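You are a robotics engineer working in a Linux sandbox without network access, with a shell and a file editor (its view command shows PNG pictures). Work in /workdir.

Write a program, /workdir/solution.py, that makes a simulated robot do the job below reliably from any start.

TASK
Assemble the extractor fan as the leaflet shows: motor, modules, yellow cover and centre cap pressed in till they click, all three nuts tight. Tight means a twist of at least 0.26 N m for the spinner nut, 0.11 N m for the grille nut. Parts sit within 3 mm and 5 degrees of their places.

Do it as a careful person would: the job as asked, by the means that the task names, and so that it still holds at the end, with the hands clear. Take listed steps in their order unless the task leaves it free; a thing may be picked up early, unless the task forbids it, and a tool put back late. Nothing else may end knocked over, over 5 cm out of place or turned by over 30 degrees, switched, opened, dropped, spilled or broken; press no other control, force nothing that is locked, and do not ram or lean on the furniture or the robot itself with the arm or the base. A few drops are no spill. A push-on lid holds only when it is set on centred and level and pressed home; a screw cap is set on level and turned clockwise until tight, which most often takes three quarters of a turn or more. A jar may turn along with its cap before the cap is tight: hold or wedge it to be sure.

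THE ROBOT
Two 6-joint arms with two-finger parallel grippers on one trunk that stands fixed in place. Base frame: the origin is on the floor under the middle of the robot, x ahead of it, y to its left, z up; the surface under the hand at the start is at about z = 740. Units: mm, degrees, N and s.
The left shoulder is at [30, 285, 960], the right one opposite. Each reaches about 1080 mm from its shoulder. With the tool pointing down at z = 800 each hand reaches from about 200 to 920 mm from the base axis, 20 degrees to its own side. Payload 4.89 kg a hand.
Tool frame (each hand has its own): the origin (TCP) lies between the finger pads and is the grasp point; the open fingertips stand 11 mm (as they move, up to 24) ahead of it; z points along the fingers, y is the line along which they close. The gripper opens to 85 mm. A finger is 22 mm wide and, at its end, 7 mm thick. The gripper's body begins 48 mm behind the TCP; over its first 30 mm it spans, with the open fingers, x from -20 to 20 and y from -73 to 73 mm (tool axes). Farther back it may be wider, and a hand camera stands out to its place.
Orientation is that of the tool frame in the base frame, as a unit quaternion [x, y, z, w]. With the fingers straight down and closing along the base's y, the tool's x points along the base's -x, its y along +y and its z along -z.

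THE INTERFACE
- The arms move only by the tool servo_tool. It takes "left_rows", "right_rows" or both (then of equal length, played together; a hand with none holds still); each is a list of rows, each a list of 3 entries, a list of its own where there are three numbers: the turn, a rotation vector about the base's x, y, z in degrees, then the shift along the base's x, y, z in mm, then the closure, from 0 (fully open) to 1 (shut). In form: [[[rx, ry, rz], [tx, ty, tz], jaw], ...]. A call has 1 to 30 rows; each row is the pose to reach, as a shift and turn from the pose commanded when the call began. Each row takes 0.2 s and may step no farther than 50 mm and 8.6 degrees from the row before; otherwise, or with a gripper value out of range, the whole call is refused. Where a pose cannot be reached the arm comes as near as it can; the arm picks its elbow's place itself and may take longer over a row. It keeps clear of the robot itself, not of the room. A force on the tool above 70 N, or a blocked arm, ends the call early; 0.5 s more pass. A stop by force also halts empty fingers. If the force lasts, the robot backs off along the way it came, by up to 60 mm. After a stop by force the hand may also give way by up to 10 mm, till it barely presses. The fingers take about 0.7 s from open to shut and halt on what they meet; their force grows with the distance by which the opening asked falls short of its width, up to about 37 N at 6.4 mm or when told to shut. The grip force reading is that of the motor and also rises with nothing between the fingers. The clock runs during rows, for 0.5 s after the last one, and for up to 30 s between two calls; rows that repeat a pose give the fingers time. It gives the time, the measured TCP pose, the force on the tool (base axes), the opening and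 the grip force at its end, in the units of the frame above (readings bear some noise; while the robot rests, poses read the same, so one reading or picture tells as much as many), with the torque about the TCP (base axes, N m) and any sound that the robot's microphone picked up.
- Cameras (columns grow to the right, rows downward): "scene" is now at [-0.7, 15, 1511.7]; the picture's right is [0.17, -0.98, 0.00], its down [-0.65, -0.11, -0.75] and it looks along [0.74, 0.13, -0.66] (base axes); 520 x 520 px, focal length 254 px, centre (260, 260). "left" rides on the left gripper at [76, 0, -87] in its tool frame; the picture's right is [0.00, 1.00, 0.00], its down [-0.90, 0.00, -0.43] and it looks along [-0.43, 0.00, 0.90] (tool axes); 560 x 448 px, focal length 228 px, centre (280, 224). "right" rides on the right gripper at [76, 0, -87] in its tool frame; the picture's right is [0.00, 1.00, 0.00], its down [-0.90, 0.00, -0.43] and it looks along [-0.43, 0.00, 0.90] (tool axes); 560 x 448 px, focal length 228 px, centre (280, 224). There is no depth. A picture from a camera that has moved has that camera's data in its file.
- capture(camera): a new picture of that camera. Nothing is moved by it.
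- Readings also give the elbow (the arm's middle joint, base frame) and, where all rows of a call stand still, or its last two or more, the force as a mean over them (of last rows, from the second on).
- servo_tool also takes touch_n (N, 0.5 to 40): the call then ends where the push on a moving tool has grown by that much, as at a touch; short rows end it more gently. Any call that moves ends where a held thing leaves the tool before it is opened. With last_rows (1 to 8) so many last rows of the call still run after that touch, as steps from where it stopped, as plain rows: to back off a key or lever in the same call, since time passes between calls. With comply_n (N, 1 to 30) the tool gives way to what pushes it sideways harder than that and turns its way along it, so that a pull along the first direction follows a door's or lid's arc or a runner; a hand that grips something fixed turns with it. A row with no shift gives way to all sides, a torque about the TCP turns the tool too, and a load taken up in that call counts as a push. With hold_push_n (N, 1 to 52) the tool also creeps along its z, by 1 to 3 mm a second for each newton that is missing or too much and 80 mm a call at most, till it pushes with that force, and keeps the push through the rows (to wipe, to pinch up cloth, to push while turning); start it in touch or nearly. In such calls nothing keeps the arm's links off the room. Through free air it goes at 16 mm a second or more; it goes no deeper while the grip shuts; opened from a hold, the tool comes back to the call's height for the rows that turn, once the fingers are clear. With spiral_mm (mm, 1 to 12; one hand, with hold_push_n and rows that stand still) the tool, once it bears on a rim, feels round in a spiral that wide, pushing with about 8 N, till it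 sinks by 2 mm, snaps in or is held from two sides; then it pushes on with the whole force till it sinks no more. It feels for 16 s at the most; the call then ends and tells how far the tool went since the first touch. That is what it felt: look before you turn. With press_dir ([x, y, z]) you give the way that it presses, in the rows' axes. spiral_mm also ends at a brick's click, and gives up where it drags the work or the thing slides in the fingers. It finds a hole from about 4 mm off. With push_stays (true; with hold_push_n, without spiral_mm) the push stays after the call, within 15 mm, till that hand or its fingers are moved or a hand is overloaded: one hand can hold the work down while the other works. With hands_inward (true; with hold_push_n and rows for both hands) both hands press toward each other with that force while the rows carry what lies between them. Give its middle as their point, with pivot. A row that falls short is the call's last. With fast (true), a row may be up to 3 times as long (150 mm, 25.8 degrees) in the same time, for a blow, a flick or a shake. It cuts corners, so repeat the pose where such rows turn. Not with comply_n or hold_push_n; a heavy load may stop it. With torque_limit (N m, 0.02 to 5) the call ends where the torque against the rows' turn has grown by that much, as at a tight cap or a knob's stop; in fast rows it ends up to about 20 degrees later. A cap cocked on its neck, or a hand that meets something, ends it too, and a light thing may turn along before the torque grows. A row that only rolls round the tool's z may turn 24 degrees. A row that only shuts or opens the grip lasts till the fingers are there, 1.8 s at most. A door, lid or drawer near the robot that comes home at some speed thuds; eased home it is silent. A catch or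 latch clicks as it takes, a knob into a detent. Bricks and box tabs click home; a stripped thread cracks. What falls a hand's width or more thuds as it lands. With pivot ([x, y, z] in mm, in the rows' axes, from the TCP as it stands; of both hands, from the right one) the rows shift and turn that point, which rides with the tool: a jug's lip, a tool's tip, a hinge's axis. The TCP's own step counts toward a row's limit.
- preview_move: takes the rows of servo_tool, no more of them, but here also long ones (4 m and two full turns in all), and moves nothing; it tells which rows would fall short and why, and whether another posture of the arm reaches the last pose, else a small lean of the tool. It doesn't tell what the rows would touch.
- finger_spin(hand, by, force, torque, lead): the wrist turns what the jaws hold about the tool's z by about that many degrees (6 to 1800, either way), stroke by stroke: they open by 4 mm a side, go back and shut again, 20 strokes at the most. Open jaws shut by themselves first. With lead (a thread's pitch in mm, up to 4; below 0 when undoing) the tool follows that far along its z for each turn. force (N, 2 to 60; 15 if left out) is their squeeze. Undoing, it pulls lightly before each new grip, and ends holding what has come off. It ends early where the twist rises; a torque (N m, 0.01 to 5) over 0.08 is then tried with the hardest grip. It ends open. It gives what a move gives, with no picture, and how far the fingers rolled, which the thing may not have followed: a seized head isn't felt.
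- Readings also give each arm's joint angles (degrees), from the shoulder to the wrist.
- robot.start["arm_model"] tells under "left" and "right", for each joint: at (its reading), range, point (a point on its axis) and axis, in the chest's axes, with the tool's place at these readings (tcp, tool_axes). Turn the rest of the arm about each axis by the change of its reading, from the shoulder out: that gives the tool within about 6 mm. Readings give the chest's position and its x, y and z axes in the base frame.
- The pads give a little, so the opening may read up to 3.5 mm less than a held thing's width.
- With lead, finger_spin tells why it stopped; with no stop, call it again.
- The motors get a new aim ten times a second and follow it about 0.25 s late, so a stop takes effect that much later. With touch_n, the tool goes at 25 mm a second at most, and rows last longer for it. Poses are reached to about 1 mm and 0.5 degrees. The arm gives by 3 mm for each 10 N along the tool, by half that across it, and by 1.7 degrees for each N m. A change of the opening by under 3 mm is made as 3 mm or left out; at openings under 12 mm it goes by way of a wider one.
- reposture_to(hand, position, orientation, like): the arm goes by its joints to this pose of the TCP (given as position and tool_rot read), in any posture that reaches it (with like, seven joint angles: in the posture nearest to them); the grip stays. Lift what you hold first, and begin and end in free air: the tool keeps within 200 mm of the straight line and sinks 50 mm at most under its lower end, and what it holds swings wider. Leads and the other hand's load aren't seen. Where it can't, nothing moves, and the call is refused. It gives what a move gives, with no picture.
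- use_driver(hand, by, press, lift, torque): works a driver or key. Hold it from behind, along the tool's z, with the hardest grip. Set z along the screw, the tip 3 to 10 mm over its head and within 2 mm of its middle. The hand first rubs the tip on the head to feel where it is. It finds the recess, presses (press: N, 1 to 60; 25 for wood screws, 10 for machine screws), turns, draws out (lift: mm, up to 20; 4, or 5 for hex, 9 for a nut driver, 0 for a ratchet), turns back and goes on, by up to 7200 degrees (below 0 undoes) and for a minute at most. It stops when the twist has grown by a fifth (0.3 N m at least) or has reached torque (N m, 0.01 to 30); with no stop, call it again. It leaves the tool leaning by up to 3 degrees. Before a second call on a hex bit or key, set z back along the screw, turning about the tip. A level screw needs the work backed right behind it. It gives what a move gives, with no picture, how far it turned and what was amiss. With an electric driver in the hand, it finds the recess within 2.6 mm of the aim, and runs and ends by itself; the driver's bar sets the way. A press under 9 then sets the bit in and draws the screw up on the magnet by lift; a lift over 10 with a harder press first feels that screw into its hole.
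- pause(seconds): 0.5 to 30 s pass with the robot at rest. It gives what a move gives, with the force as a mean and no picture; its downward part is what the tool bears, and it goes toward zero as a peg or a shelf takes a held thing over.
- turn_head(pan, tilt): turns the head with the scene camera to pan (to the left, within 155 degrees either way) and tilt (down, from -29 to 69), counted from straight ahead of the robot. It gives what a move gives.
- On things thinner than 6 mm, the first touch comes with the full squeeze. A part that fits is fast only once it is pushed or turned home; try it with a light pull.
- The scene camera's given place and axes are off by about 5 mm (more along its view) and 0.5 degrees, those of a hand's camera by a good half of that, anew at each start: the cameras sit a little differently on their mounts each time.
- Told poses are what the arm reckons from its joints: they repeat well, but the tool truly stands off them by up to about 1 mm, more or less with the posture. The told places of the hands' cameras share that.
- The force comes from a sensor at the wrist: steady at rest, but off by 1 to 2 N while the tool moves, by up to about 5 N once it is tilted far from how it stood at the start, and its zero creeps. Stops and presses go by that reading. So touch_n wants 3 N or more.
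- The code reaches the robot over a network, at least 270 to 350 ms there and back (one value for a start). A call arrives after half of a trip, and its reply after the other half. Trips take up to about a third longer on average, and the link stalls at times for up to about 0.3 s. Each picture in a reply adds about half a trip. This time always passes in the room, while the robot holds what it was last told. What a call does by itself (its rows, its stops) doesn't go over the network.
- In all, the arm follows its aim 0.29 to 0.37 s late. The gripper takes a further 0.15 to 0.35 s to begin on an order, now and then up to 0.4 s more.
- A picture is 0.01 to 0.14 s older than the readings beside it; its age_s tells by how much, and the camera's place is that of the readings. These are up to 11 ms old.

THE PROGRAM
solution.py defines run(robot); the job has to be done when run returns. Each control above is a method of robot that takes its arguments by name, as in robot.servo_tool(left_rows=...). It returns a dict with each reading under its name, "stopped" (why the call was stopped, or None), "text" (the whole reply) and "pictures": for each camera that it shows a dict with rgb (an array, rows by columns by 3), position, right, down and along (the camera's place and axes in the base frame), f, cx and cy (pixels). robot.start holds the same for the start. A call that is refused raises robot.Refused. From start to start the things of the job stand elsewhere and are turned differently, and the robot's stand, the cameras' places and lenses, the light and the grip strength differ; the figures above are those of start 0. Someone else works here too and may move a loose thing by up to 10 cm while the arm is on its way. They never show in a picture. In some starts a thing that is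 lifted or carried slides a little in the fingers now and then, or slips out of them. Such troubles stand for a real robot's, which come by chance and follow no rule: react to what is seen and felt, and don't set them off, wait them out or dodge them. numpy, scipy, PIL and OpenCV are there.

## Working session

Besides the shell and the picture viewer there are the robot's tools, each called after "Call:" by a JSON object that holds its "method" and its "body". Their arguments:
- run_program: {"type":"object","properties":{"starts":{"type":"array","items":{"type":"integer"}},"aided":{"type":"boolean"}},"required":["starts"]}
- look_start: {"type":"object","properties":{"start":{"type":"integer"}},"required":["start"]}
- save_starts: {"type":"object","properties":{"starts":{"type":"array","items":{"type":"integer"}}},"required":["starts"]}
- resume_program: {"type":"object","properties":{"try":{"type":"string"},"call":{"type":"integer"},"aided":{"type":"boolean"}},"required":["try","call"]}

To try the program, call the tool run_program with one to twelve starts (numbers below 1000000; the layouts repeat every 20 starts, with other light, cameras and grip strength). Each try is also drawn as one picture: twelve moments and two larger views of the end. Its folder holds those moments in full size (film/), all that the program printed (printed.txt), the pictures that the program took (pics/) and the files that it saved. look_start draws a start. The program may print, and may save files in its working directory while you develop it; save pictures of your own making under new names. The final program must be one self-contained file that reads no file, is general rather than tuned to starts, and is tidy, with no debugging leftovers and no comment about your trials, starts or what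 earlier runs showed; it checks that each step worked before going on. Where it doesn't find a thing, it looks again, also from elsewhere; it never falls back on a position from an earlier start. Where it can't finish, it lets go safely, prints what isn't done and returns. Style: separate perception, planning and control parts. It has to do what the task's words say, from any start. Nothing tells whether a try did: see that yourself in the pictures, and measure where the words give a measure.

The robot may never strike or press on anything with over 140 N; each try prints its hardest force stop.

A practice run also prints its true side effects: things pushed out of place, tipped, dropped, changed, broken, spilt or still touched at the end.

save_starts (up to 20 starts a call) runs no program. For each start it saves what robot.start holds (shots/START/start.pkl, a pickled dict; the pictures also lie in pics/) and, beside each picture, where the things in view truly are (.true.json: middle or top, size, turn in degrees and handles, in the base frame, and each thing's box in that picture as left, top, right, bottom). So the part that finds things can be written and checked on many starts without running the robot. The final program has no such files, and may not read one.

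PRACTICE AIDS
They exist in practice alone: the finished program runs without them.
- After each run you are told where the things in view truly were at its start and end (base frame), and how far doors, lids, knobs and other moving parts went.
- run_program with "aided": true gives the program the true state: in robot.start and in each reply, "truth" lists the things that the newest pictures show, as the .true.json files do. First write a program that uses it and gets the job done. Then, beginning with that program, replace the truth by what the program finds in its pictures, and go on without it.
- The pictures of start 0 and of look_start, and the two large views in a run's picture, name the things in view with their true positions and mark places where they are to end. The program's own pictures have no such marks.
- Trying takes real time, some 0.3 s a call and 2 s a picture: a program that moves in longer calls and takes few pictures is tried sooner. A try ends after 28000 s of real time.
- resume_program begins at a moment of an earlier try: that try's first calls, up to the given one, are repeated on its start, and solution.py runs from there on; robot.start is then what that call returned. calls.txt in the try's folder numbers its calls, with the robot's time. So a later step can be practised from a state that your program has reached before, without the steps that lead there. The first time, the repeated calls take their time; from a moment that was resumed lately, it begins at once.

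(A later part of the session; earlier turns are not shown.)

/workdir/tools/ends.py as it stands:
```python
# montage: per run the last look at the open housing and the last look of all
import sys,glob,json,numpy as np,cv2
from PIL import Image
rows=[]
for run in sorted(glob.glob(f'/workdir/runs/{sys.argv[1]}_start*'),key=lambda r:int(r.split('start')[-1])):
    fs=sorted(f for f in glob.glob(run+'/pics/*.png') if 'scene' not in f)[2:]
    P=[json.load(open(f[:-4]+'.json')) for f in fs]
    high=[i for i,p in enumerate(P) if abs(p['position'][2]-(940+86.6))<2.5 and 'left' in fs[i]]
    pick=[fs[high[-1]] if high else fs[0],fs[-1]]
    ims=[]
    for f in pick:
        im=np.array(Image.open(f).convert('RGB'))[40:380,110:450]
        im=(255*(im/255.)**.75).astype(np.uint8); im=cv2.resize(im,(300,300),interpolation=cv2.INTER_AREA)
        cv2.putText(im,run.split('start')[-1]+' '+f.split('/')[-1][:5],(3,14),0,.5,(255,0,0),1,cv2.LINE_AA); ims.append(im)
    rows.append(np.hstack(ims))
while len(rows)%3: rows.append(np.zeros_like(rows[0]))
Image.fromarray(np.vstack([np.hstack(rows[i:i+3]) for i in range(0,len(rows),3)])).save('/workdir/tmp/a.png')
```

Call:
{"method": "run_program", "body": {"starts": [115,116,117,118,119,120,121,122,123,124,125,126]}}

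```text
start 115: the program ran to its end; ended at 751 s after 254 calls; force stops 0; side effects: none; picture: runs/037_start115/film.png
truly, at the start (base frame, mm): fan housing middle [723.0, -12.0, 802.0], turned 35.0 degrees; fan impeller middle [872.0, -288.0, 760.0], turned -88.0 degrees; motor capacitor middle [755.0, -423.0, 760.0], turned -88.0 degrees; insect screen middle [710.0, 270.0, 753.0], turned -90.0 degrees; front grille middle [875.0, 270.0, 778.0], turned -90.0 degrees; fan motor middle [891.0, -444.0, 782.0], turned -88.0 degrees; spinner nut middle [816.0, -456.0, 750.0], turned -88.0 degrees; timer module middle [759.0, -273.0, 756.0], turned -88.0 degrees; humidity sensor middle [750.0, -339.0, 756.0], turned -88.0 degrees; terminal cover middle [685.0, -291.0, 752.0], turned -88.0 degrees; grille nut middle [688.0, -381.0, 750.0], turned -88.0 degrees; grille nut middle [691.0, -456.0, 750.0], turned -88.0 degrees; centre cap middle [835.0, -382.0, 750.0], turned -129.0 degrees
truly, at the end (base frame, mm): fan housing middle [725.0, -11.0, 802.0], turned 36.0 degrees; fan impeller middle [724.0, -10.0, 816.0], turned -81.0 degrees; motor capacitor middle [738.0, 76.0, 822.0], turned -7.0 degrees; insect screen middle [724.0, -12.0, 835.0], turned -111.0 degrees; front grille middle [725.0, -11.0, 836.0], turned 36.0 degrees; spinner nut middle [725.0, -11.0, 839.0], turned -96.0 degrees; terminal cover middle [647.0, 19.0, 815.0], turned 36.0 degrees; grille nut middle [665.0, -54.0, 857.0], turned 116.0 degrees; centre cap middle [725.0, -11.0, 870.0], turned -109.0 degrees; module tray middle [793.0, -362.0, 745.0], turned -88.0 degrees
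The fan is assembled.

start 116: the program ran to its end; ended at 794 s after 273 calls; force stops 0; side effects: none; picture: runs/037_start116/film.png
truly, at the start (base frame, mm): fan housing middle [776.0, -6.0, 802.0], turned -170.0 degrees; fan impeller middle [883.0, -237.0, 760.0], turned -93.0 degrees; motor capacitor middle [755.0, -362.0, 760.0], turned -93.0 degrees; insect screen middle [738.0, 371.0, 753.0], turned -96.0 degrees; front grille middle [902.0, 353.0, 778.0], turned -96.0 degrees; fan motor middle [888.0, -394.0, 782.0], turned -93.0 degrees; spinner nut middle [813.0, -400.0, 750.0], turned -93.0 degrees; timer module middle [772.0, -212.0, 756.0], turned -93.0 degrees; humidity sensor middle [757.0, -277.0, 756.0], turned -93.0 degrees; terminal cover middle [697.0, -224.0, 752.0], turned -93.0 degrees; grille nut middle [692.0, -313.0, 750.0], turned -93.0 degrees; grille nut middle [688.0, -388.0, 750.0], turned -93.0 degrees; centre cap middle [817.0, -325.0, 750.0], turned -93.0 degrees; module tray middle [798.0, -304.0, 745.0], turned -93.0 degrees
truly, at the end (base frame, mm): fan housing middle [776.0, -7.0, 802.0], turned -175.0 degrees; fan impeller middle [777.0, -5.0, 816.0], turned -86.0 degrees; motor capacitor middle [720.0, -75.0, 822.0], turned 138.0 degrees; insect screen middle [776.0, -7.0, 835.0], turned -115.0 degrees; front grille middle [776.0, -7.0, 836.0], turned -175.0 degrees; fan motor middle [776.0, -7.0, 804.0], turned -91.0 degrees; spinner nut middle [776.0, -7.0, 839.0], turned -105.0 degrees; terminal cover middle [827.0, -73.0, 815.0], turned -175.0 degrees; grille nut middle [849.0, -1.0, 857.0], turned -114.0 degrees; grille nut middle [704.0, -13.0, 857.0], turned 46.0 degrees;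 centre cap middle [776.0, -7.0, 870.0], turned -73.0 degrees
The fan is assembled.

start 117: the program ran to its end; ended at 784 s after 269 calls; force stops 0; side effects: none; picture: runs/037_start117/film.png
truly, at the start (base frame, mm): fan housing middle [578.0, 83.0, 802.0], turned 42.0 degrees; fan impeller middle [662.0, -154.0, 760.0], turned -87.0 degrees; motor capacitor middle [549.0, -292.0, 760.0], turned -87.0 degrees; insect screen middle [510.0, 370.0, 753.0], turned -90.0 degrees; front grille middle [675.0, 370.0, 778.0], turned -90.0 degrees; fan motor middle [685.0, -309.0, 782.0], turned -87.0 degrees; spinner nut middle [611.0, -324.0, 750.0], turned -87.0 degrees; timer module middle [549.0, -142.0, 756.0], turned -87.0 degrees; humidity sensor middle [552.0, -196.0, 756.0], turned 80.0 degrees; terminal cover middle [475.0, -162.0, 752.0], turned -87.0 degrees; grille nut middle [481.0, -251.0, 750.0], turned -87.0 degrees; grille nut middle [485.0, -326.0, 750.0], turned -87.0 degrees; centre cap middle [603.0, -265.0, 750.0], turned -20.0 degrees; module tray middle [585.0, -230.0, 745.0], turned -87.0 degrees; green parts tray middle [615.0, 370.0, 745.0], turned -90.0 degrees
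truly, at the end (base frame, mm): fan housing middle [578.0, 83.0, 802.0], turned 38.0 degrees; fan impeller middle [578.0, 85.0, 816.0], turned -77.0 degrees; motor capacitor middle [588.0, 172.0, 822.0], turned 0.0 degrees; insect screen middle [578.0, 83.0, 835.0], turned -102.0 degrees; front grille middle [578.0, 83.0, 836.0], turned 38.0 degrees; spinner nut middle [578.0, 83.0, 839.0], turned -98.0 degrees; terminal cover middle [500.0, 111.0, 815.0], turned 37.0 degrees; grille nut middle [636.0, 128.0, 857.0], turned -76.0 degrees; grille nut middle [520.0, 39.0, 857.0], turned 120.0 degrees; centre cap middle [578.0, 84.0, 872.0], turned 19.0 degrees; green parts tray middle [615.0, 370.0, 745.0], turned -90.0 degrees; module tray middle [585.0, -230.0, 745.0], turned -87.0 degrees
The fan is assembled.

start 118: the program ran to its end; ended at 751 s after 255 calls; force stops 0; side effects: none; picture: runs/037_start118/film.png
truly, at the start (base frame, mm): fan housing middle [675.0, 54.0, 802.0], turned 75.0 degrees; fan impeller middle [774.0, -191.0, 760.0], turned -87.0 degrees; motor capacitor middle [658.0, -328.0, 760.0], turned -87.0 degrees; insect screen middle [655.0, 424.0, 753.0], turned -98.0 degrees; front grille middle [819.0, 400.0, 778.0], turned -98.0 degrees; fan motor middle [795.0, -346.0, 782.0], turned -87.0 degrees; spinner nut middle [720.0, -360.0, 750.0], turned -87.0 degrees; timer module middle [661.0, -178.0, 756.0], turned -87.0 degrees; humidity sensor middle [672.0, -229.0, 756.0], turned 77.0 degrees; terminal cover middle [587.0, -197.0, 752.0], turned -87.0 degrees; grille nut middle [591.0, -286.0, 750.0], turned -87.0 degrees; grille nut middle [595.0, -361.0, 750.0], turned -87.0 degrees; centre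 cap middle [716.0, -285.0, 750.0], turned -87.0 degrees; green parts tray middle [759.0, 409.0, 745.0], turned -98.0 degrees; module tray middle [695.0, -266.0, 745.0], turned -87.0 degrees
truly, at the end (base frame, mm): fan housing middle [674.0, 54.0, 802.0], turned 66.0 degrees; fan impeller middle [674.0, 56.0, 816.0], turned -80.0 degrees; insect screen middle [674.0, 54.0, 835.0], turned -121.0 degrees; front grille middle [674.0, 54.0, 836.0], turned 66.0 degrees; spinner nut middle [674.0, 54.0, 839.0], turned -102.0 degrees; timer module middle [710.0, -26.0, 818.0], turned 65.0 degrees; terminal cover middle [592.0, 42.0, 815.0], turned 66.0 degrees; grille nut middle [644.0, -12.0, 857.0], turned 129.0 degrees; centre cap middle [674.0, 54.0, 870.0], turned -66.0 degrees; module tray middle [695.0, -266.0, 745.0], turned -87.0 degrees; green parts tray middle [759.0, 409.0, 745.0], turned -98.0 degrees
The fan is assembled.

start 119: the program ran to its end; ended at 805 s after 276 calls; force stops 0; side effects: none; picture: runs/037_start119/film.png
truly, at the start (base frame, mm): fan housing middle [784.0, 69.0, 802.0], turned 117.0 degrees; fan impeller middle [877.0, -169.0, 760.0], turned -90.0 degrees; motor capacitor middle [755.0, -300.0, 760.0], turned -90.0 degrees; insect screen middle [710.0, 370.0, 753.0], turned -90.0 degrees; front grille middle [875.0, 370.0, 778.0], turned -90.0 degrees; fan motor middle [890.0, -325.0, 782.0], turned -90.0 degrees; spinner nut middle [815.0, -335.0, 750.0], turned -90.0 degrees; timer module middle [765.0, -150.0, 756.0], turned -90.0 degrees; humidity sensor middle [753.0, -215.0, 756.0], turned -90.0 degrees; terminal cover middle [690.0, -165.0, 752.0], turned -90.0 degrees; grille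 nut middle [690.0, -255.0, 750.0], turned -90.0 degrees; grille nut middle [690.0, -330.0, 750.0], turned -90.0 degrees; centre cap middle [815.0, -260.0, 750.0], turned -90.0 degrees; module tray middle [795.0, -240.0, 745.0], turned -90.0 degrees
truly, at the end (base frame, mm): fan housing middle [784.0, 70.0, 802.0], turned 117.0 degrees; fan impeller middle [784.0, 71.0, 816.0], turned -78.0 degrees; motor capacitor middle [700.0, 97.0, 822.0], turned 73.0 degrees; insect screen middle [784.0, 69.0, 835.0], turned -101.0 degrees; front grille middle [785.0, 70.0, 836.0], turned 117.0 degrees; spinner nut middle [784.0, 70.0, 839.0], turned -94.0 degrees; terminal cover middle [742.0, -2.0, 815.0], turned 117.0 degrees; grille nut middle [817.0, 5.0, 857.0], turned -178.0 degrees; centre cap middle [785.0, 70.0, 870.0], turned -63.0 degrees
The fan is assembled.

start 120: the program ran to its end; ended at 830 s after 281 calls; force stops 0; side effects: none; picture: runs/037_start120/film.png
truly, at the start (base frame, mm): fan housing middle [581.0, 124.0, 802.0], turned -38.0 degrees; fan impeller middle [727.0, -121.0, 760.0], turned -87.0 degrees; motor capacitor middle [611.0, -257.0, 760.0], turned -87.0 degrees; insect screen middle [556.0, 453.0, 753.0], turned -88.0 degrees; front grille middle [721.0, 458.0, 778.0], turned -88.0 degrees; fan motor middle [747.0, -276.0, 782.0], turned -87.0 degrees; spinner nut middle [672.0, -290.0, 750.0], turned -87.0 degrees; timer module middle [614.0, -107.0, 756.0], turned -87.0 degrees; humidity sensor middle [601.0, -216.0, 756.0], turned 77.0 degrees; terminal cover middle [540.0, -125.0, 752.0], turned -87.0 degrees; grille nut middle [544.0, -215.0, 750.0], turned -87.0 degrees; grille nut middle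 [547.0, -290.0, 750.0], turned -87.0 degrees; centre cap middle [669.0, -215.0, 750.0], turned -87.0 degrees; module tray middle [648.0, -196.0, 745.0], turned -87.0 degrees; yellow t-shirt middle [933.0, -306.0, 776.0], its own corners (two of the hem, then the upper outer ends) [[854.0, -310.0, 745.0], [926.0, -302.0, 745.0], [982.0, -404.0, 745.0], [878.0, -229.0, 745.0]], the middle of its top edge [1017.0, -329.0, 749.0], 21% lying open; small washing tub middle [930.0, -315.0, 785.0], turned -90.0 degrees
truly, at the end (base frame, mm): fan housing middle [581.0, 126.0, 802.0], turned -39.0 degrees; fan impeller middle [581.0, 127.0, 816.0], turned -126.0 degrees; motor capacitor middle [669.0, 136.0, 822.0], turned -81.0 degrees; insect screen middle [581.0, 126.0, 835.0], turned -108.0 degrees; front grille middle [581.0, 126.0, 836.0], turned -39.0 degrees; spinner nut middle [581.0, 126.0, 839.0], turned -85.0 degrees; terminal cover middle [590.0, 209.0, 815.0], turned -39.0 degrees; centre cap middle [581.0, 126.0, 872.0], turned -52.0 degrees; green parts tray middle [661.0, 456.0, 745.0], turned -88.0 degrees; module tray middle [648.0, -196.0, 745.0], turned -87.0 degrees
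The fan is assembled.

start 121: the program ran to its end; ended at 722 s after 251 calls; force stops 0; side effects: none; picture: runs/037_start121/film.png
truly, at the start (base frame, mm): fan housing middle [669.0, 61.0, 802.0], turned 9.0 degrees; fan impeller middle [827.0, -161.0, 760.0], turned -88.0 degrees; motor capacitor middle [711.0, -297.0, 760.0], turned -88.0 degrees; insect screen middle [686.0, 429.0, 753.0], turned -100.0 degrees; front grille middle [848.0, 401.0, 778.0], turned -100.0 degrees; fan motor middle [847.0, -317.0, 782.0], turned -88.0 degrees; spinner nut middle [772.0, -330.0, 750.0], turned -88.0 degrees; timer module middle [715.0, -147.0, 756.0], turned -88.0 degrees; humidity sensor middle [705.0, -212.0, 756.0], turned -88.0 degrees; terminal cover middle [640.0, -165.0, 752.0], turned -88.0 degrees; grille nut middle [644.0, -255.0, 750.0], turned -88.0 degrees; grille nut middle [647.0, -330.0, 750.0], turned -88.0 degrees; centre cap middle [769.0, -255.0, 750.0], turned -88.0 degrees; module tray middle [748.0, -236.0, 745.0], turned -88.0 degrees; green parts tray middle [789.0, 411.0, 745.0], turned -100.0 degrees; fan leaflet middle [1033.0, 26.0, 873.0], turned -94.0 degrees
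truly, at the end (base frame, mm): fan housing middle [669.0, 61.0, 802.0], turned 4.0 degrees; fan impeller middle [669.0, 62.0, 816.0], turned -83.0 degrees; motor capacitor middle [726.0, 130.0, 822.0], turned -39.0 degrees; insect screen middle [669.0, 61.0, 835.0], turned -112.0 degrees; front grille middle [669.0, 61.0, 836.0], turned 4.0 degrees; spinner nut middle [669.0, 61.0, 839.0], turned -104.0 degrees; terminal cover middle [619.0, 128.0, 815.0], turned 4.0 degrees; grille nut middle [596.0, 56.0, 857.0], turned 72.0 degrees; centre cap middle [669.0, 61.0, 870.0], turned -53.0 degrees; green parts tray middle [789.0, 411.0, 745.0], turned -100.0 degrees; module tray middle [748.0, -236.0, 745.0], turned -88.0 degrees
The fan is assembled.

start 122: the program ran to its end; ended at 759 s after 258 calls; force stops 0; side effects: none; picture: runs/037_start122/film.png
truly, at the start (base frame, mm): fan housing middle [650.0, 84.0, 802.0], turned 65.0 degrees; fan impeller middle [776.0, -196.0, 760.0], turned -93.0 degrees; motor capacitor middle [647.0, -321.0, 760.0], turned -93.0 degrees; insect screen middle [610.0, 370.0, 753.0], turned -90.0 degrees; front grille middle [775.0, 370.0, 778.0], turned -90.0 degrees; fan motor middle [780.0, -353.0, 782.0], turned -93.0 degrees; spinner nut middle [705.0, -359.0, 750.0], turned -93.0 degrees; timer module middle [665.0, -171.0, 756.0], turned -93.0 degrees; humidity sensor middle [650.0, -236.0, 756.0], turned -93.0 degrees; terminal cover middle [590.0, -182.0, 752.0], turned -93.0 degrees; grille nut middle [585.0, -272.0, 750.0], turned -93.0 degrees; grille nut middle [580.0, -347.0, 750.0], turned -93.0 degrees; centre cap middle [709.0, -284.0, 750.0], turned -93.0 degrees; module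 tray middle [690.0, -263.0, 745.0], turned -93.0 degrees
truly, at the end (base frame, mm): fan housing middle [650.0, 85.0, 802.0], turned 60.0 degrees; fan impeller middle [650.0, 86.0, 816.0], turned -78.0 degrees; motor capacitor middle [626.0, 170.0, 822.0], turned 11.0 degrees; insect screen middle [650.0, 85.0, 835.0], turned -115.0 degrees; front grille middle [650.0, 85.0, 836.0], turned 60.0 degrees; fan motor middle [650.0, 85.0, 804.0], turned -79.0 degrees; spinner nut middle [650.0, 85.0, 839.0], turned -99.0 degrees; humidity sensor middle [736.0, 106.0, 818.0], turned 60.0 degrees; grille nut middle [687.0, 148.0, 857.0], turned -60.0 degrees; grille nut middle [613.0, 22.0, 857.0], turned 121.0 degrees; centre cap middle [650.0, 85.0, 870.0], turned -64.0 degrees; green parts tray middle [715.0, 370.0, 745.0], turned -90.0 degrees; module tray middle [690.0, -263.0, 745.0], turned -93.0 degrees
The fan is assembled.

start 123: the program ran to its end; ended at 756 s after 257 calls; force stops 0; side effects: none; picture: runs/037_start123/film.png
truly, at the start (base frame, mm): fan housing middle [580.0, 50.0, 802.0], turned -24.0 degrees; fan impeller middle [713.0, -233.0, 760.0], turned -92.0 degrees; motor capacitor middle [586.0, -360.0, 760.0], turned -92.0 degrees; insect screen middle [560.0, 320.0, 753.0], turned -90.0 degrees; front grille middle [725.0, 320.0, 778.0], turned -90.0 degrees; fan motor middle [720.0, -389.0, 782.0], turned -92.0 degrees; spinner nut middle [645.0, -397.0, 750.0], turned -92.0 degrees; timer module middle [601.0, -210.0, 756.0], turned -92.0 degrees; humidity sensor middle [606.0, -269.0, 756.0], turned -79.0 degrees; terminal cover middle [526.0, -223.0, 752.0], turned -92.0 degrees; grille nut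 middle [523.0, -313.0, 750.0], turned -92.0 degrees; grille nut middle [520.0, -388.0, 750.0], turned -92.0 degrees; centre cap middle [648.0, -322.0, 750.0], turned -92.0 degrees; module tray middle [628.0, -301.0, 745.0], turned -92.0 degrees
truly, at the end (base frame, mm): fan housing middle [580.0, 49.0, 802.0], turned -30.0 degrees; fan impeller middle [580.0, 50.0, 816.0], turned -75.0 degrees; motor capacitor middle [666.0, 74.0, 822.0], turned -77.0 degrees; insect screen middle [580.0, 49.0, 835.0], turned -112.0 degrees; front grille middle [580.0, 48.0, 836.0], turned -30.0 degrees; fan motor middle [580.0, 49.0, 804.0], turned -75.0 degrees; spinner nut middle [580.0, 49.0, 839.0], turned -97.0 degrees; terminal cover middle [575.0, 132.0, 815.0], turned -30.0 degrees; grille nut middle [516.0, 85.0, 857.0], turned 31.0 degrees; centre cap middle [580.0, 48.0, 870.0], turned -61.0 degrees; module tray middle [628.0, -301.0, 745.0], turned -92.0 degrees; green parts tray middle [665.0, 320.0, 745.0], turned -90.0 degrees
The fan is assembled.

start 124: the program ran to its end; ended at 746 s after 255 calls; force stops 0; side effects: none; picture: runs/037_start124/film.png
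truly, at the start (base frame, mm): fan housing middle [622.0, 154.0, 802.0], turned 168.0 degrees; fan impeller middle [775.0, -119.0, 760.0], turned -96.0 degrees; motor capacitor middle [640.0, -236.0, 760.0], turned -96.0 degrees; insect screen middle [607.0, 429.0, 753.0], turned -90.0 degrees; front grille middle [772.0, 428.0, 778.0], turned -90.0 degrees; fan motor middle [772.0, -276.0, 782.0], turned -96.0 degrees; spinner nut middle [696.0, -278.0, 750.0], turned -96.0 degrees; timer module middle [666.0, -88.0, 756.0], turned -96.0 degrees; humidity sensor middle [650.0, -181.0, 756.0], turned -140.0 degrees; terminal cover middle [590.0, -95.0, 752.0], turned -96.0 degrees; grille nut middle [580.0, -185.0, 750.0], turned -96.0 degrees; grille nut middle [572.0, -259.0, 750.0], turned -96.0 degrees; centre cap middle [704.0, -203.0, 750.0], turned -96.0 degrees; green parts tray middle [712.0, 429.0, 745.0], turned -90.0 degrees; module tray middle [686.0, -181.0, 745.0], turned -96.0 degrees
truly, at the end (base frame, mm): fan housing middle [622.0, 153.0, 802.0], turned 168.0 degrees; fan impeller middle [623.0, 154.0, 816.0], turned -124.0 degrees; motor capacitor middle [549.0, 104.0, 822.0], turned 102.0 degrees; insect screen middle [623.0, 153.0, 835.0], turned -98.0 degrees; front grille middle [623.0, 153.0, 836.0], turned 168.0 degrees; fan motor middle [622.0, 153.0, 804.0], turned -80.0 degrees; spinner nut middle [622.0, 153.0, 839.0], turned -96.0 degrees; terminal cover middle [652.0, 75.0, 815.0], turned 168.0 degrees; grille nut middle [694.0, 138.0, 857.0], turned -131.0 degrees; centre cap middle [623.0, 153.0, 870.0], turned -63.0 degrees; green parts tray middle [712.0, 429.0, 745.0], turned -90.0 degrees; module tray middle [686.0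, -181.0, 745.0], turned -96.0 degrees
The fan is assembled.

start 125: the program ran to its end; ended at 834 s after 288 calls; force stops 0; side effects: none; picture: runs/037_start125/film.png
truly, at the start (base frame, mm): fan housing middle [711.0, 104.0, 802.0], turned -90.0 degrees; fan impeller middle [835.0, -189.0, 760.0], turned -90.0 degrees; motor capacitor middle [713.0, -321.0, 760.0], turned -90.0 degrees; insect screen middle [660.0, 370.0, 753.0], turned -90.0 degrees; front grille middle [825.0, 370.0, 778.0], turned -90.0 degrees; fan motor middle [848.0, -346.0, 782.0], turned -90.0 degrees; spinner nut middle [773.0, -356.0, 750.0], turned -90.0 degrees; timer module middle [723.0, -171.0, 756.0], turned -90.0 degrees; humidity sensor middle [705.0, -227.0, 756.0], turned -72.0 degrees; terminal cover middle [648.0, -186.0, 752.0], turned -90.0 degrees; grille nut middle [648.0, -276.0, 750.0], turned -90.0 degrees; grille nut middle [648.0, -351.0, 750.0], turned -90.0 degrees; centre cap middle [773.0, -281.0, 750.0], turned -90.0 degrees; module tray middle [753.0, -261.0, 745.0], turned -90.0 degrees; green parts tray middle [765.0, 370.0, 745.0], turned -90.0 degrees
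truly, at the end (base frame, mm): fan housing middle [712.0, 104.0, 802.0], turned -90.0 degrees; fan impeller middle [711.0, 106.0, 816.0], turned -72.0 degrees; motor capacitor middle [775.0, 43.0, 822.0], turned -135.0 degrees; insect screen middle [712.0, 104.0, 835.0], turned -99.0 degrees; front grille middle [712.0, 104.0, 836.0], turned -90.0 degrees; fan motor middle [712.0, 104.0, 804.0], turned 56.0 degrees; spinner nut middle [712.0, 104.0, 839.0], turned -87.0 degrees; terminal cover middle [782.0, 150.0, 815.0], turned -90.0 degrees; centre cap middle [712.0, 104.0, 870.0], turned -59.0 degrees; green parts tray middle [765.0, 370.0, 745.0], turned -90.0 degrees; module tray middle [753.0, -261.0, 745.0], turned -90.0 degrees
Trying the motor again: the motor slipped out of the fingers.
The fan is assembled.

start 126: the program ran to its end; ended at 746 s after 254 calls; force stops 0; side effects: none; picture: runs/037_start126/film.png
truly, at the start (base frame, mm): fan housing middle [647.0, 76.0, 802.0], turned 146.0 degrees; fan impeller middle [779.0, -182.0, 760.0], turned -93.0 degrees; motor capacitor middle [650.0, -306.0, 760.0], turned -93.0 degrees; insect screen middle [615.0, 428.0, 753.0], turned -100.0 degrees; front grille middle [777.0, 399.0, 778.0], turned -100.0 degrees; fan motor middle [783.0, -339.0, 782.0], turned -93.0 degrees; spinner nut middle [707.0, -344.0, 750.0], turned -93.0 degrees; timer module middle [668.0, -157.0, 756.0], turned -93.0 degrees; humidity sensor middle [653.0, -221.0, 756.0], turned -93.0 degrees; terminal cover middle [593.0, -167.0, 752.0], turned -93.0 degrees; grille nut middle [587.0, -257.0, 750.0], turned -93.0 degrees; grille nut middle [583.0, -332.0, 750.0], turned -93.0 degrees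; centre cap middle [712.0, -269.0, 750.0], turned -93.0 degrees; module tray middle [693.0, -248.0, 745.0], turned -93.0 degrees; yellow t-shirt middle [983.0, -356.0, 776.0], its own corners (two of the hem, then the upper outer ends) [[904.0, -360.0, 745.0], [976.0, -352.0, 745.0], [1032.0, -454.0, 745.0], [928.0, -279.0, 745.0]], the middle of its top edge [1067.0, -379.0, 749.0], 21% lying open; small washing tub middle [980.0, -365.0, 785.0], turned -90.0 degrees
truly, at the end (base frame, mm): fan housing middle [648.0, 76.0, 802.0], turned 143.0 degrees; fan impeller middle [648.0, 78.0, 816.0], turned -80.0 degrees; motor capacitor middle [559.0, 63.0, 822.0], turned 94.0 degrees; insect screen middle [648.0, 76.0, 835.0], turned -120.0 degrees; front grille middle [648.0, 77.0, 836.0], turned 143.0 degrees; spinner nut middle [648.0, 76.0, 839.0], turned -103.0 degrees; terminal cover middle [641.0, -6.0, 815.0], turned 143.0 degrees; centre cap middle [648.0, 77.0, 870.0], turned -71.0 degrees; green parts tray middle [718.0, 410.0, 745.0], turned -100.0 degrees; module tray middle [693.0, -248.0, 745.0], turned -93.0 degrees
The fan is assembled.
```

```bash
cd /workdir; ./py tools/ends.py 037; for s in 117 120 121; do echo $s; tail -34 runs/037_start$s/calls.txt | awk '{printf "%s:%s:%s ", $1,$2,substr($4,1,3)}'; echo; done; grep -l "cap\[[0-9-]*, [0-9-]*, 86[56], [0-9-]*, [0-9]*\].*$" runs/0[23]*/log.txt | while read f; do tail -3 $f | grep -q "cap\[[0-9-]*, [0-9-]*, 86[56]" && echo $f; done
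```

```text
117
236:684.2:ser 237:689.9:ser 238:693.7:ser 239:699.3:ser 240:703.1:ser 241:708.9:ser 242:713.0:ser 243:719.0:ser 244:723.2:ser 245:729.0:ser 246:732.0:ser 247:737.0:ser 248:738.9:ser 249:741.5:ser 250:743.0:ser 251:744.3:ser 252:746.2:ser 253:747.6:ser 254:753.8:ser 255:754.3:cap 256:757.1:ser 257:759.5:ser 258:759.9:cap 259:763.7:ser 260:764.1:cap 261:768.1:ser 262:770.2:ser 263:771.3:ser 264:773.1:ser 265:775.4:ser 266:776.9:ser 267:779.1:ser 268:780.5:ser 269:784.1:ser 
120
248:726.7:ser 249:732.6:ser 250:736.5:ser 251:742.3:ser 252:746.1:ser 253:752.1:ser 254:755.9:ser 255:762.0:ser 256:765.8:ser 257:771.6:ser 258:775.2:ser 259:780.9:ser 260:784.6:ser 261:787.0:ser 262:788.5:ser 263:789.9:ser 264:792.0:ser 265:793.3:ser 266:799.6:ser 267:800.0:cap 268:803.0:ser 269:804.7:ser 270:805.1:cap 271:809.0:ser 272:809.4:cap 273:813.6:ser 274:815.5:ser 275:816.8:ser 276:818.8:ser 277:821.1:ser 278:822.8:ser 279:825.1:ser 280:826.3:ser 281:830.1:ser 
121
218:620.6:ser 219:626.4:ser 220:630.2:ser 221:636.0:ser 222:639.9:ser 223:645.7:ser 224:649.6:ser 225:655.8:ser 226:659.6:ser 227:665.4:ser 228:668.4:ser 229:673.6:ser 230:677.0:ser 231:680.0:ser 232:681.3:ser 233:682.7:ser 234:684.7:ser 235:685.9:ser 236:691.7:ser 237:692.0:cap 238:694.8:ser 239:697.3:ser 240:697.6:cap 241:701.5:ser 242:701.8:cap 243:705.7:ser 244:707.5:ser 245:708.7:ser 246:710.5:ser 247:712.9:ser 248:714.5:ser 249:716.7:ser 250:717.9:ser 251:721.9:ser 
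runs/021_start29/log.txt
runs/022_start25/log.txt
runs/029_start51/log.txt
runs/030_start51/log.txt
```

View /workdir/tmp/a.png

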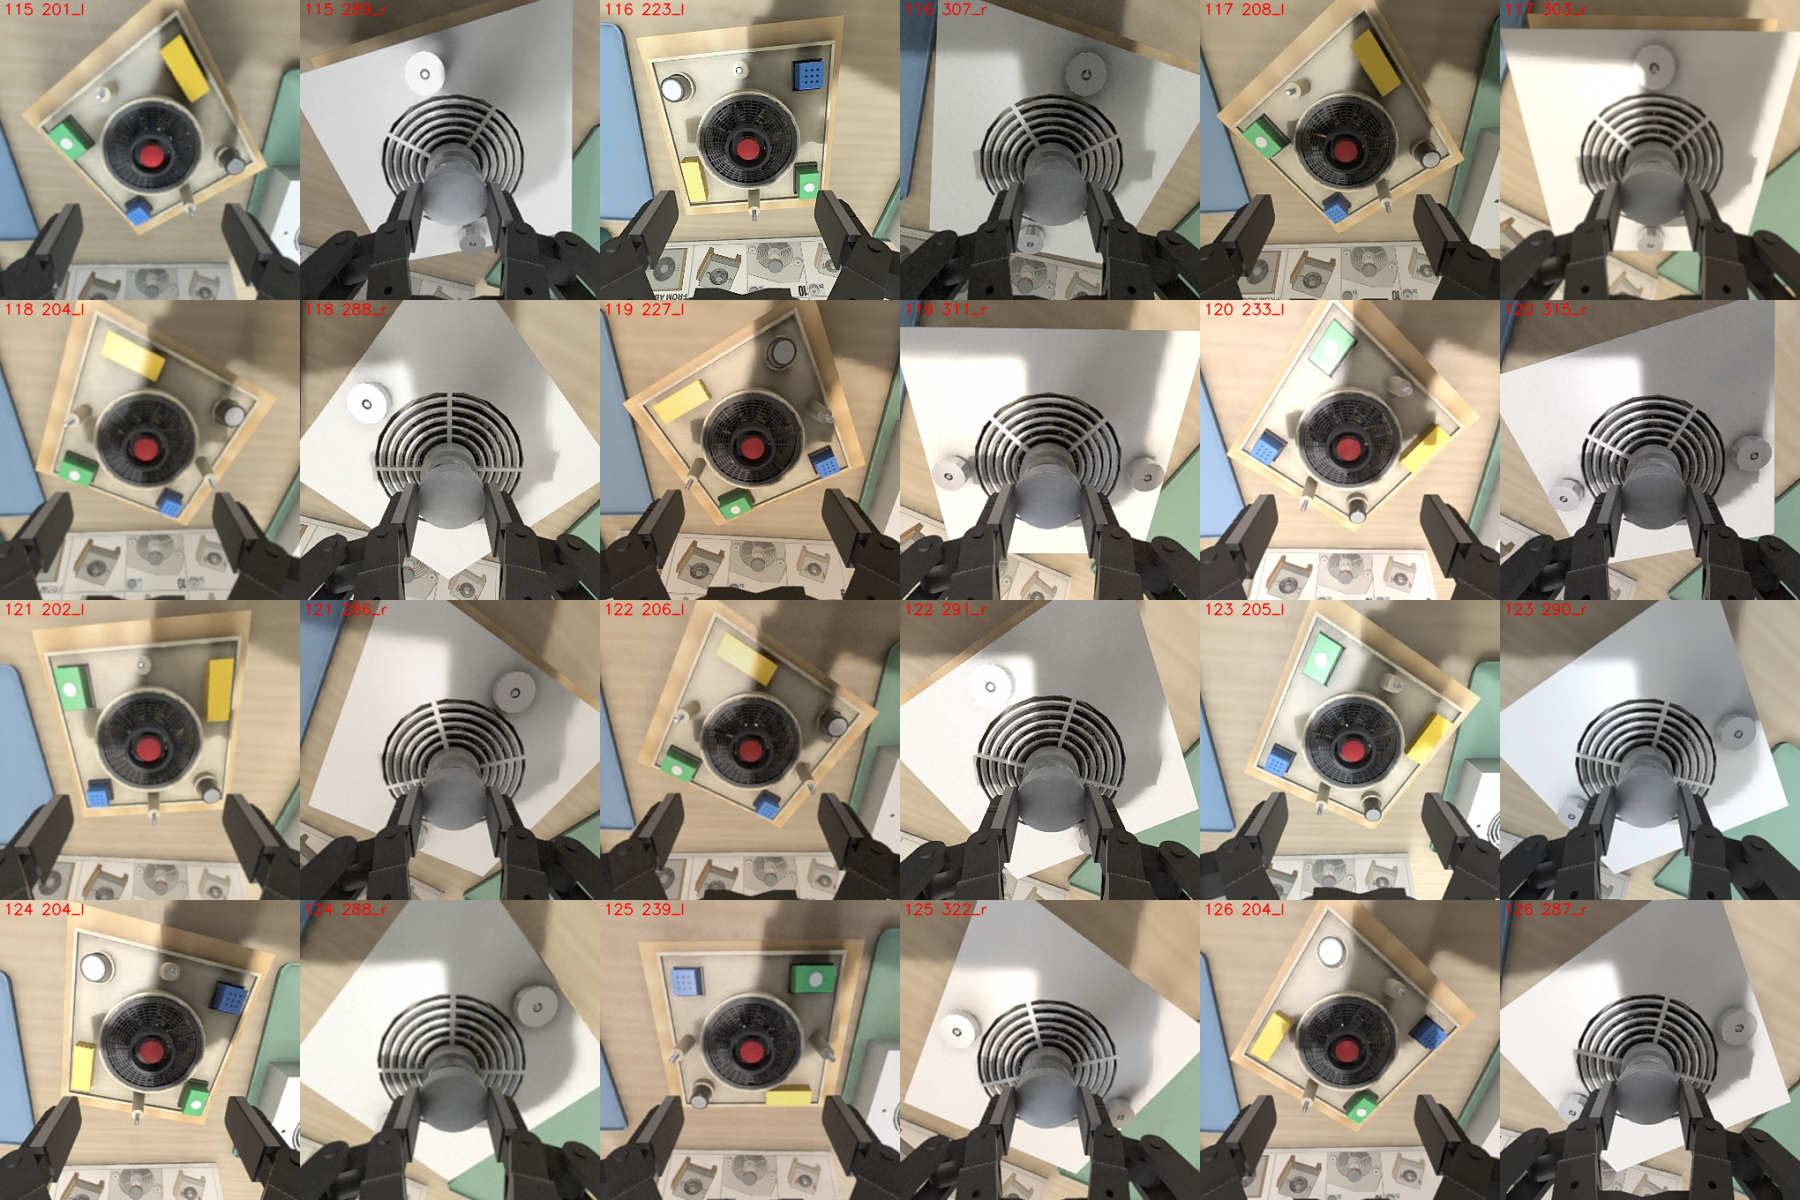

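```bash
cd /workdir && tail -22 runs/030_start51/log.txt | cut -c1-230; echo; tail -11 runs/022_start25/log.txt | cut -c1-230
```

```text
  #2 t=1276.2 l n=15 p=[774.9, 135.2, 901.7] y=-11 F=[-0.5, -0.5, 1.3] Tz=0.02 g=0.0/20 {'touch_n': 3.0} ['stopped in row 15 (left hand): the force on the tool changed..far along as the tool got'] |  cap[776, 136, 865, -100, 0] si
  #3 t=1279.2 l n=10 p=[774.8, 135.1, 901.2] y=-11 F=[-10.7, 3.1, 49.6] Tz=0.03 g=0.0/20 {'hold_push_n': 50.0}  |  cap[776, 136, 865, -100, 0] sing[776, 136, 740, 94, 0]
  #4 t=1280.6 l n=2 p=[775.0, 135.1, 919.5] y=-11 F=[0.6, -0.3, 0.2] Tz=0.01 g=0.0/23   |  cap[776, 136, 865, -100, 0] sing[776, 136, 740, 94, 0]
  #5 t=1282.5 l n=1 p=[775.1, 135.0, 926.4] y=-11 F=[0.7, 0.2, -0.1] Tz=-0.02 g=56.0/0   |  cap[776, 136, 865, -100, 0] sing[776, 136, 740, 94, 0]
  #6 t=1285.3 l n=9 p=[774.8, 135.1, 890.0] y=-11 F=[0.0, -0.4, -0.3] Tz=0.02 g=56.0/0 {'touch_n': 5.0}  |  cap[776, 136, 865, -100, 0] sing[776, 136, 740, 94, 0]
  #7 t=1287.5 l n=1 p=[774.9, 135.3, 890.3] y=-11 F=[0.2, 0.3, 0.0] Tz=0.01 g=42.0/30   |  cap[776, 136, 865, -100, 0] sing[775, 136, 740, 94, 0]
gap 42.0
  #8 t=1289.5 l n=6 p=[774.8, 135.4, 890.3] y=-11 F=[-1.3, 0.4, 0.0] Tz=0.0 g=42.0/30 {'touch_n': 8.0} ['stopped in row 6 (left hand): the force on the tool changed ..far along as the tool got'] |  cap[776, 136, 865, -100, 0] sing
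pull [-1.3  0.4  0. ] [774.8        135.4        890.3        -11.13594847]
  #9 t=1291.4 l n=3 p=[774.8, 135.4, 890.3] y=-11 F=[0.2, 0.0, 0.0] Tz=0.0 g=56.4/0   |  cap[776, 136, 865, -100, 0] sing[775, 136, 740, 94, 0]
  #10 t=1292.7 l n=1 p=[774.8, 135.5, 929.3] y=-11 F=[0.0, -0.3, -0.5] Tz=0.0 g=56.4/0   |  cap[776, 136, 865, -100, 0] sing[775, 136, 740, 94, 0]
[{'name': 'motor capacitor', 'centre': [707.0, 194.0, 822.0], 'size': [22.0, 22.0, 32.0], 'yaw': 22.0, 'tilt': 0, 'foot_top_z': [806.0, 838.0]}, {'name': 'centre cap', 'centre': [776.0, 136.0, 872.0], 'size': [42.0, 42.0, 12.0], '

  EYES housing 0.4s ([710.9, 104.2, 740.0, -95.8], 'err', [-0.1, -0.8, 0.2], 0.79)
  #254 t=735.2 r n=10 p=[710.9, 104.2, 887.7] y=24 F=[-0.3, -0.1, 0.8] Tz=0.02 g=41.7/40 {'touch_n': 4.0} ['stopped in row 10 (right hand): the force on the tool change..far along as the tool got'] |  cap[711, 104, 865, -66, 0] si
  #255 t=737.1 r n=3 p=[710.9, 104.2, 887.7] y=24 F=[-0.2, 0.0, -0.2] Tz=0.02 g=51.7/0  ['heard: snap'] |  cap[711, 104, 865, -66, 0] sing[711, 105, 740, -96, 0]
  #256 t=738.3 r n=1 p=[710.8, 104.3, 910.6] y=24 F=[0.1, 0.0, -0.9] Tz=0.01 g=51.7/0   |  cap[711, 104, 865, -66, 0] sing[711, 105, 740, -96, 0]
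  #257 t=740.2 r n=1 p=[710.7, 104.3, 910.9] y=24 F=[-0.1, 0.1, -1.1] Tz=0.0 g=0.0/32   |  cap[711, 104, 865, -66, 0] sing[711, 105, 740, -96, 0]
  #258 t=742.5 r n=6 p=[711.1, 104.4, 901.7] y=24 F=[-0.6, 0.1, 0.7] Tz=0.01 g=0.0/30 {'touch_n': 3.0} ['stopped in row 6 (right hand): the force on the tool changed..far along as the tool got'] |  cap[711, 104, 865, -66, 0] sing[
  #259 t=744.6 r n=6 p=[711.0, 104.3, 901.4] y=24 F=[-4.5, -3.2, 28.5] Tz=0.02 g=0.0/30 {'hold_push_n': 28.0}  |  cap[711, 104, 865, -66, 0] sing[711, 105, 740, -96, 0]
  #260 t=745.7 r n=1 p=[711.0, 104.1, 924.9] y=24 F=[-0.3, 0.4, -0.5] Tz=0.01 g=0.0/32   |  cap[711, 104, 865, -66, 0] sing[711, 105, 740, -96, 0]
The fan is assembled.
  #261 t=749.8 r n=15 p=[429.4, -429.6, 990.6] y=0 F=[-0.2, 0.2, -0.9] Tz=0.01 g=85.2/0   |  cap[711, 104, 865, -66, 0] sing[711, 105, 740, -96, 0]
END t 749.8 cpu 117
```

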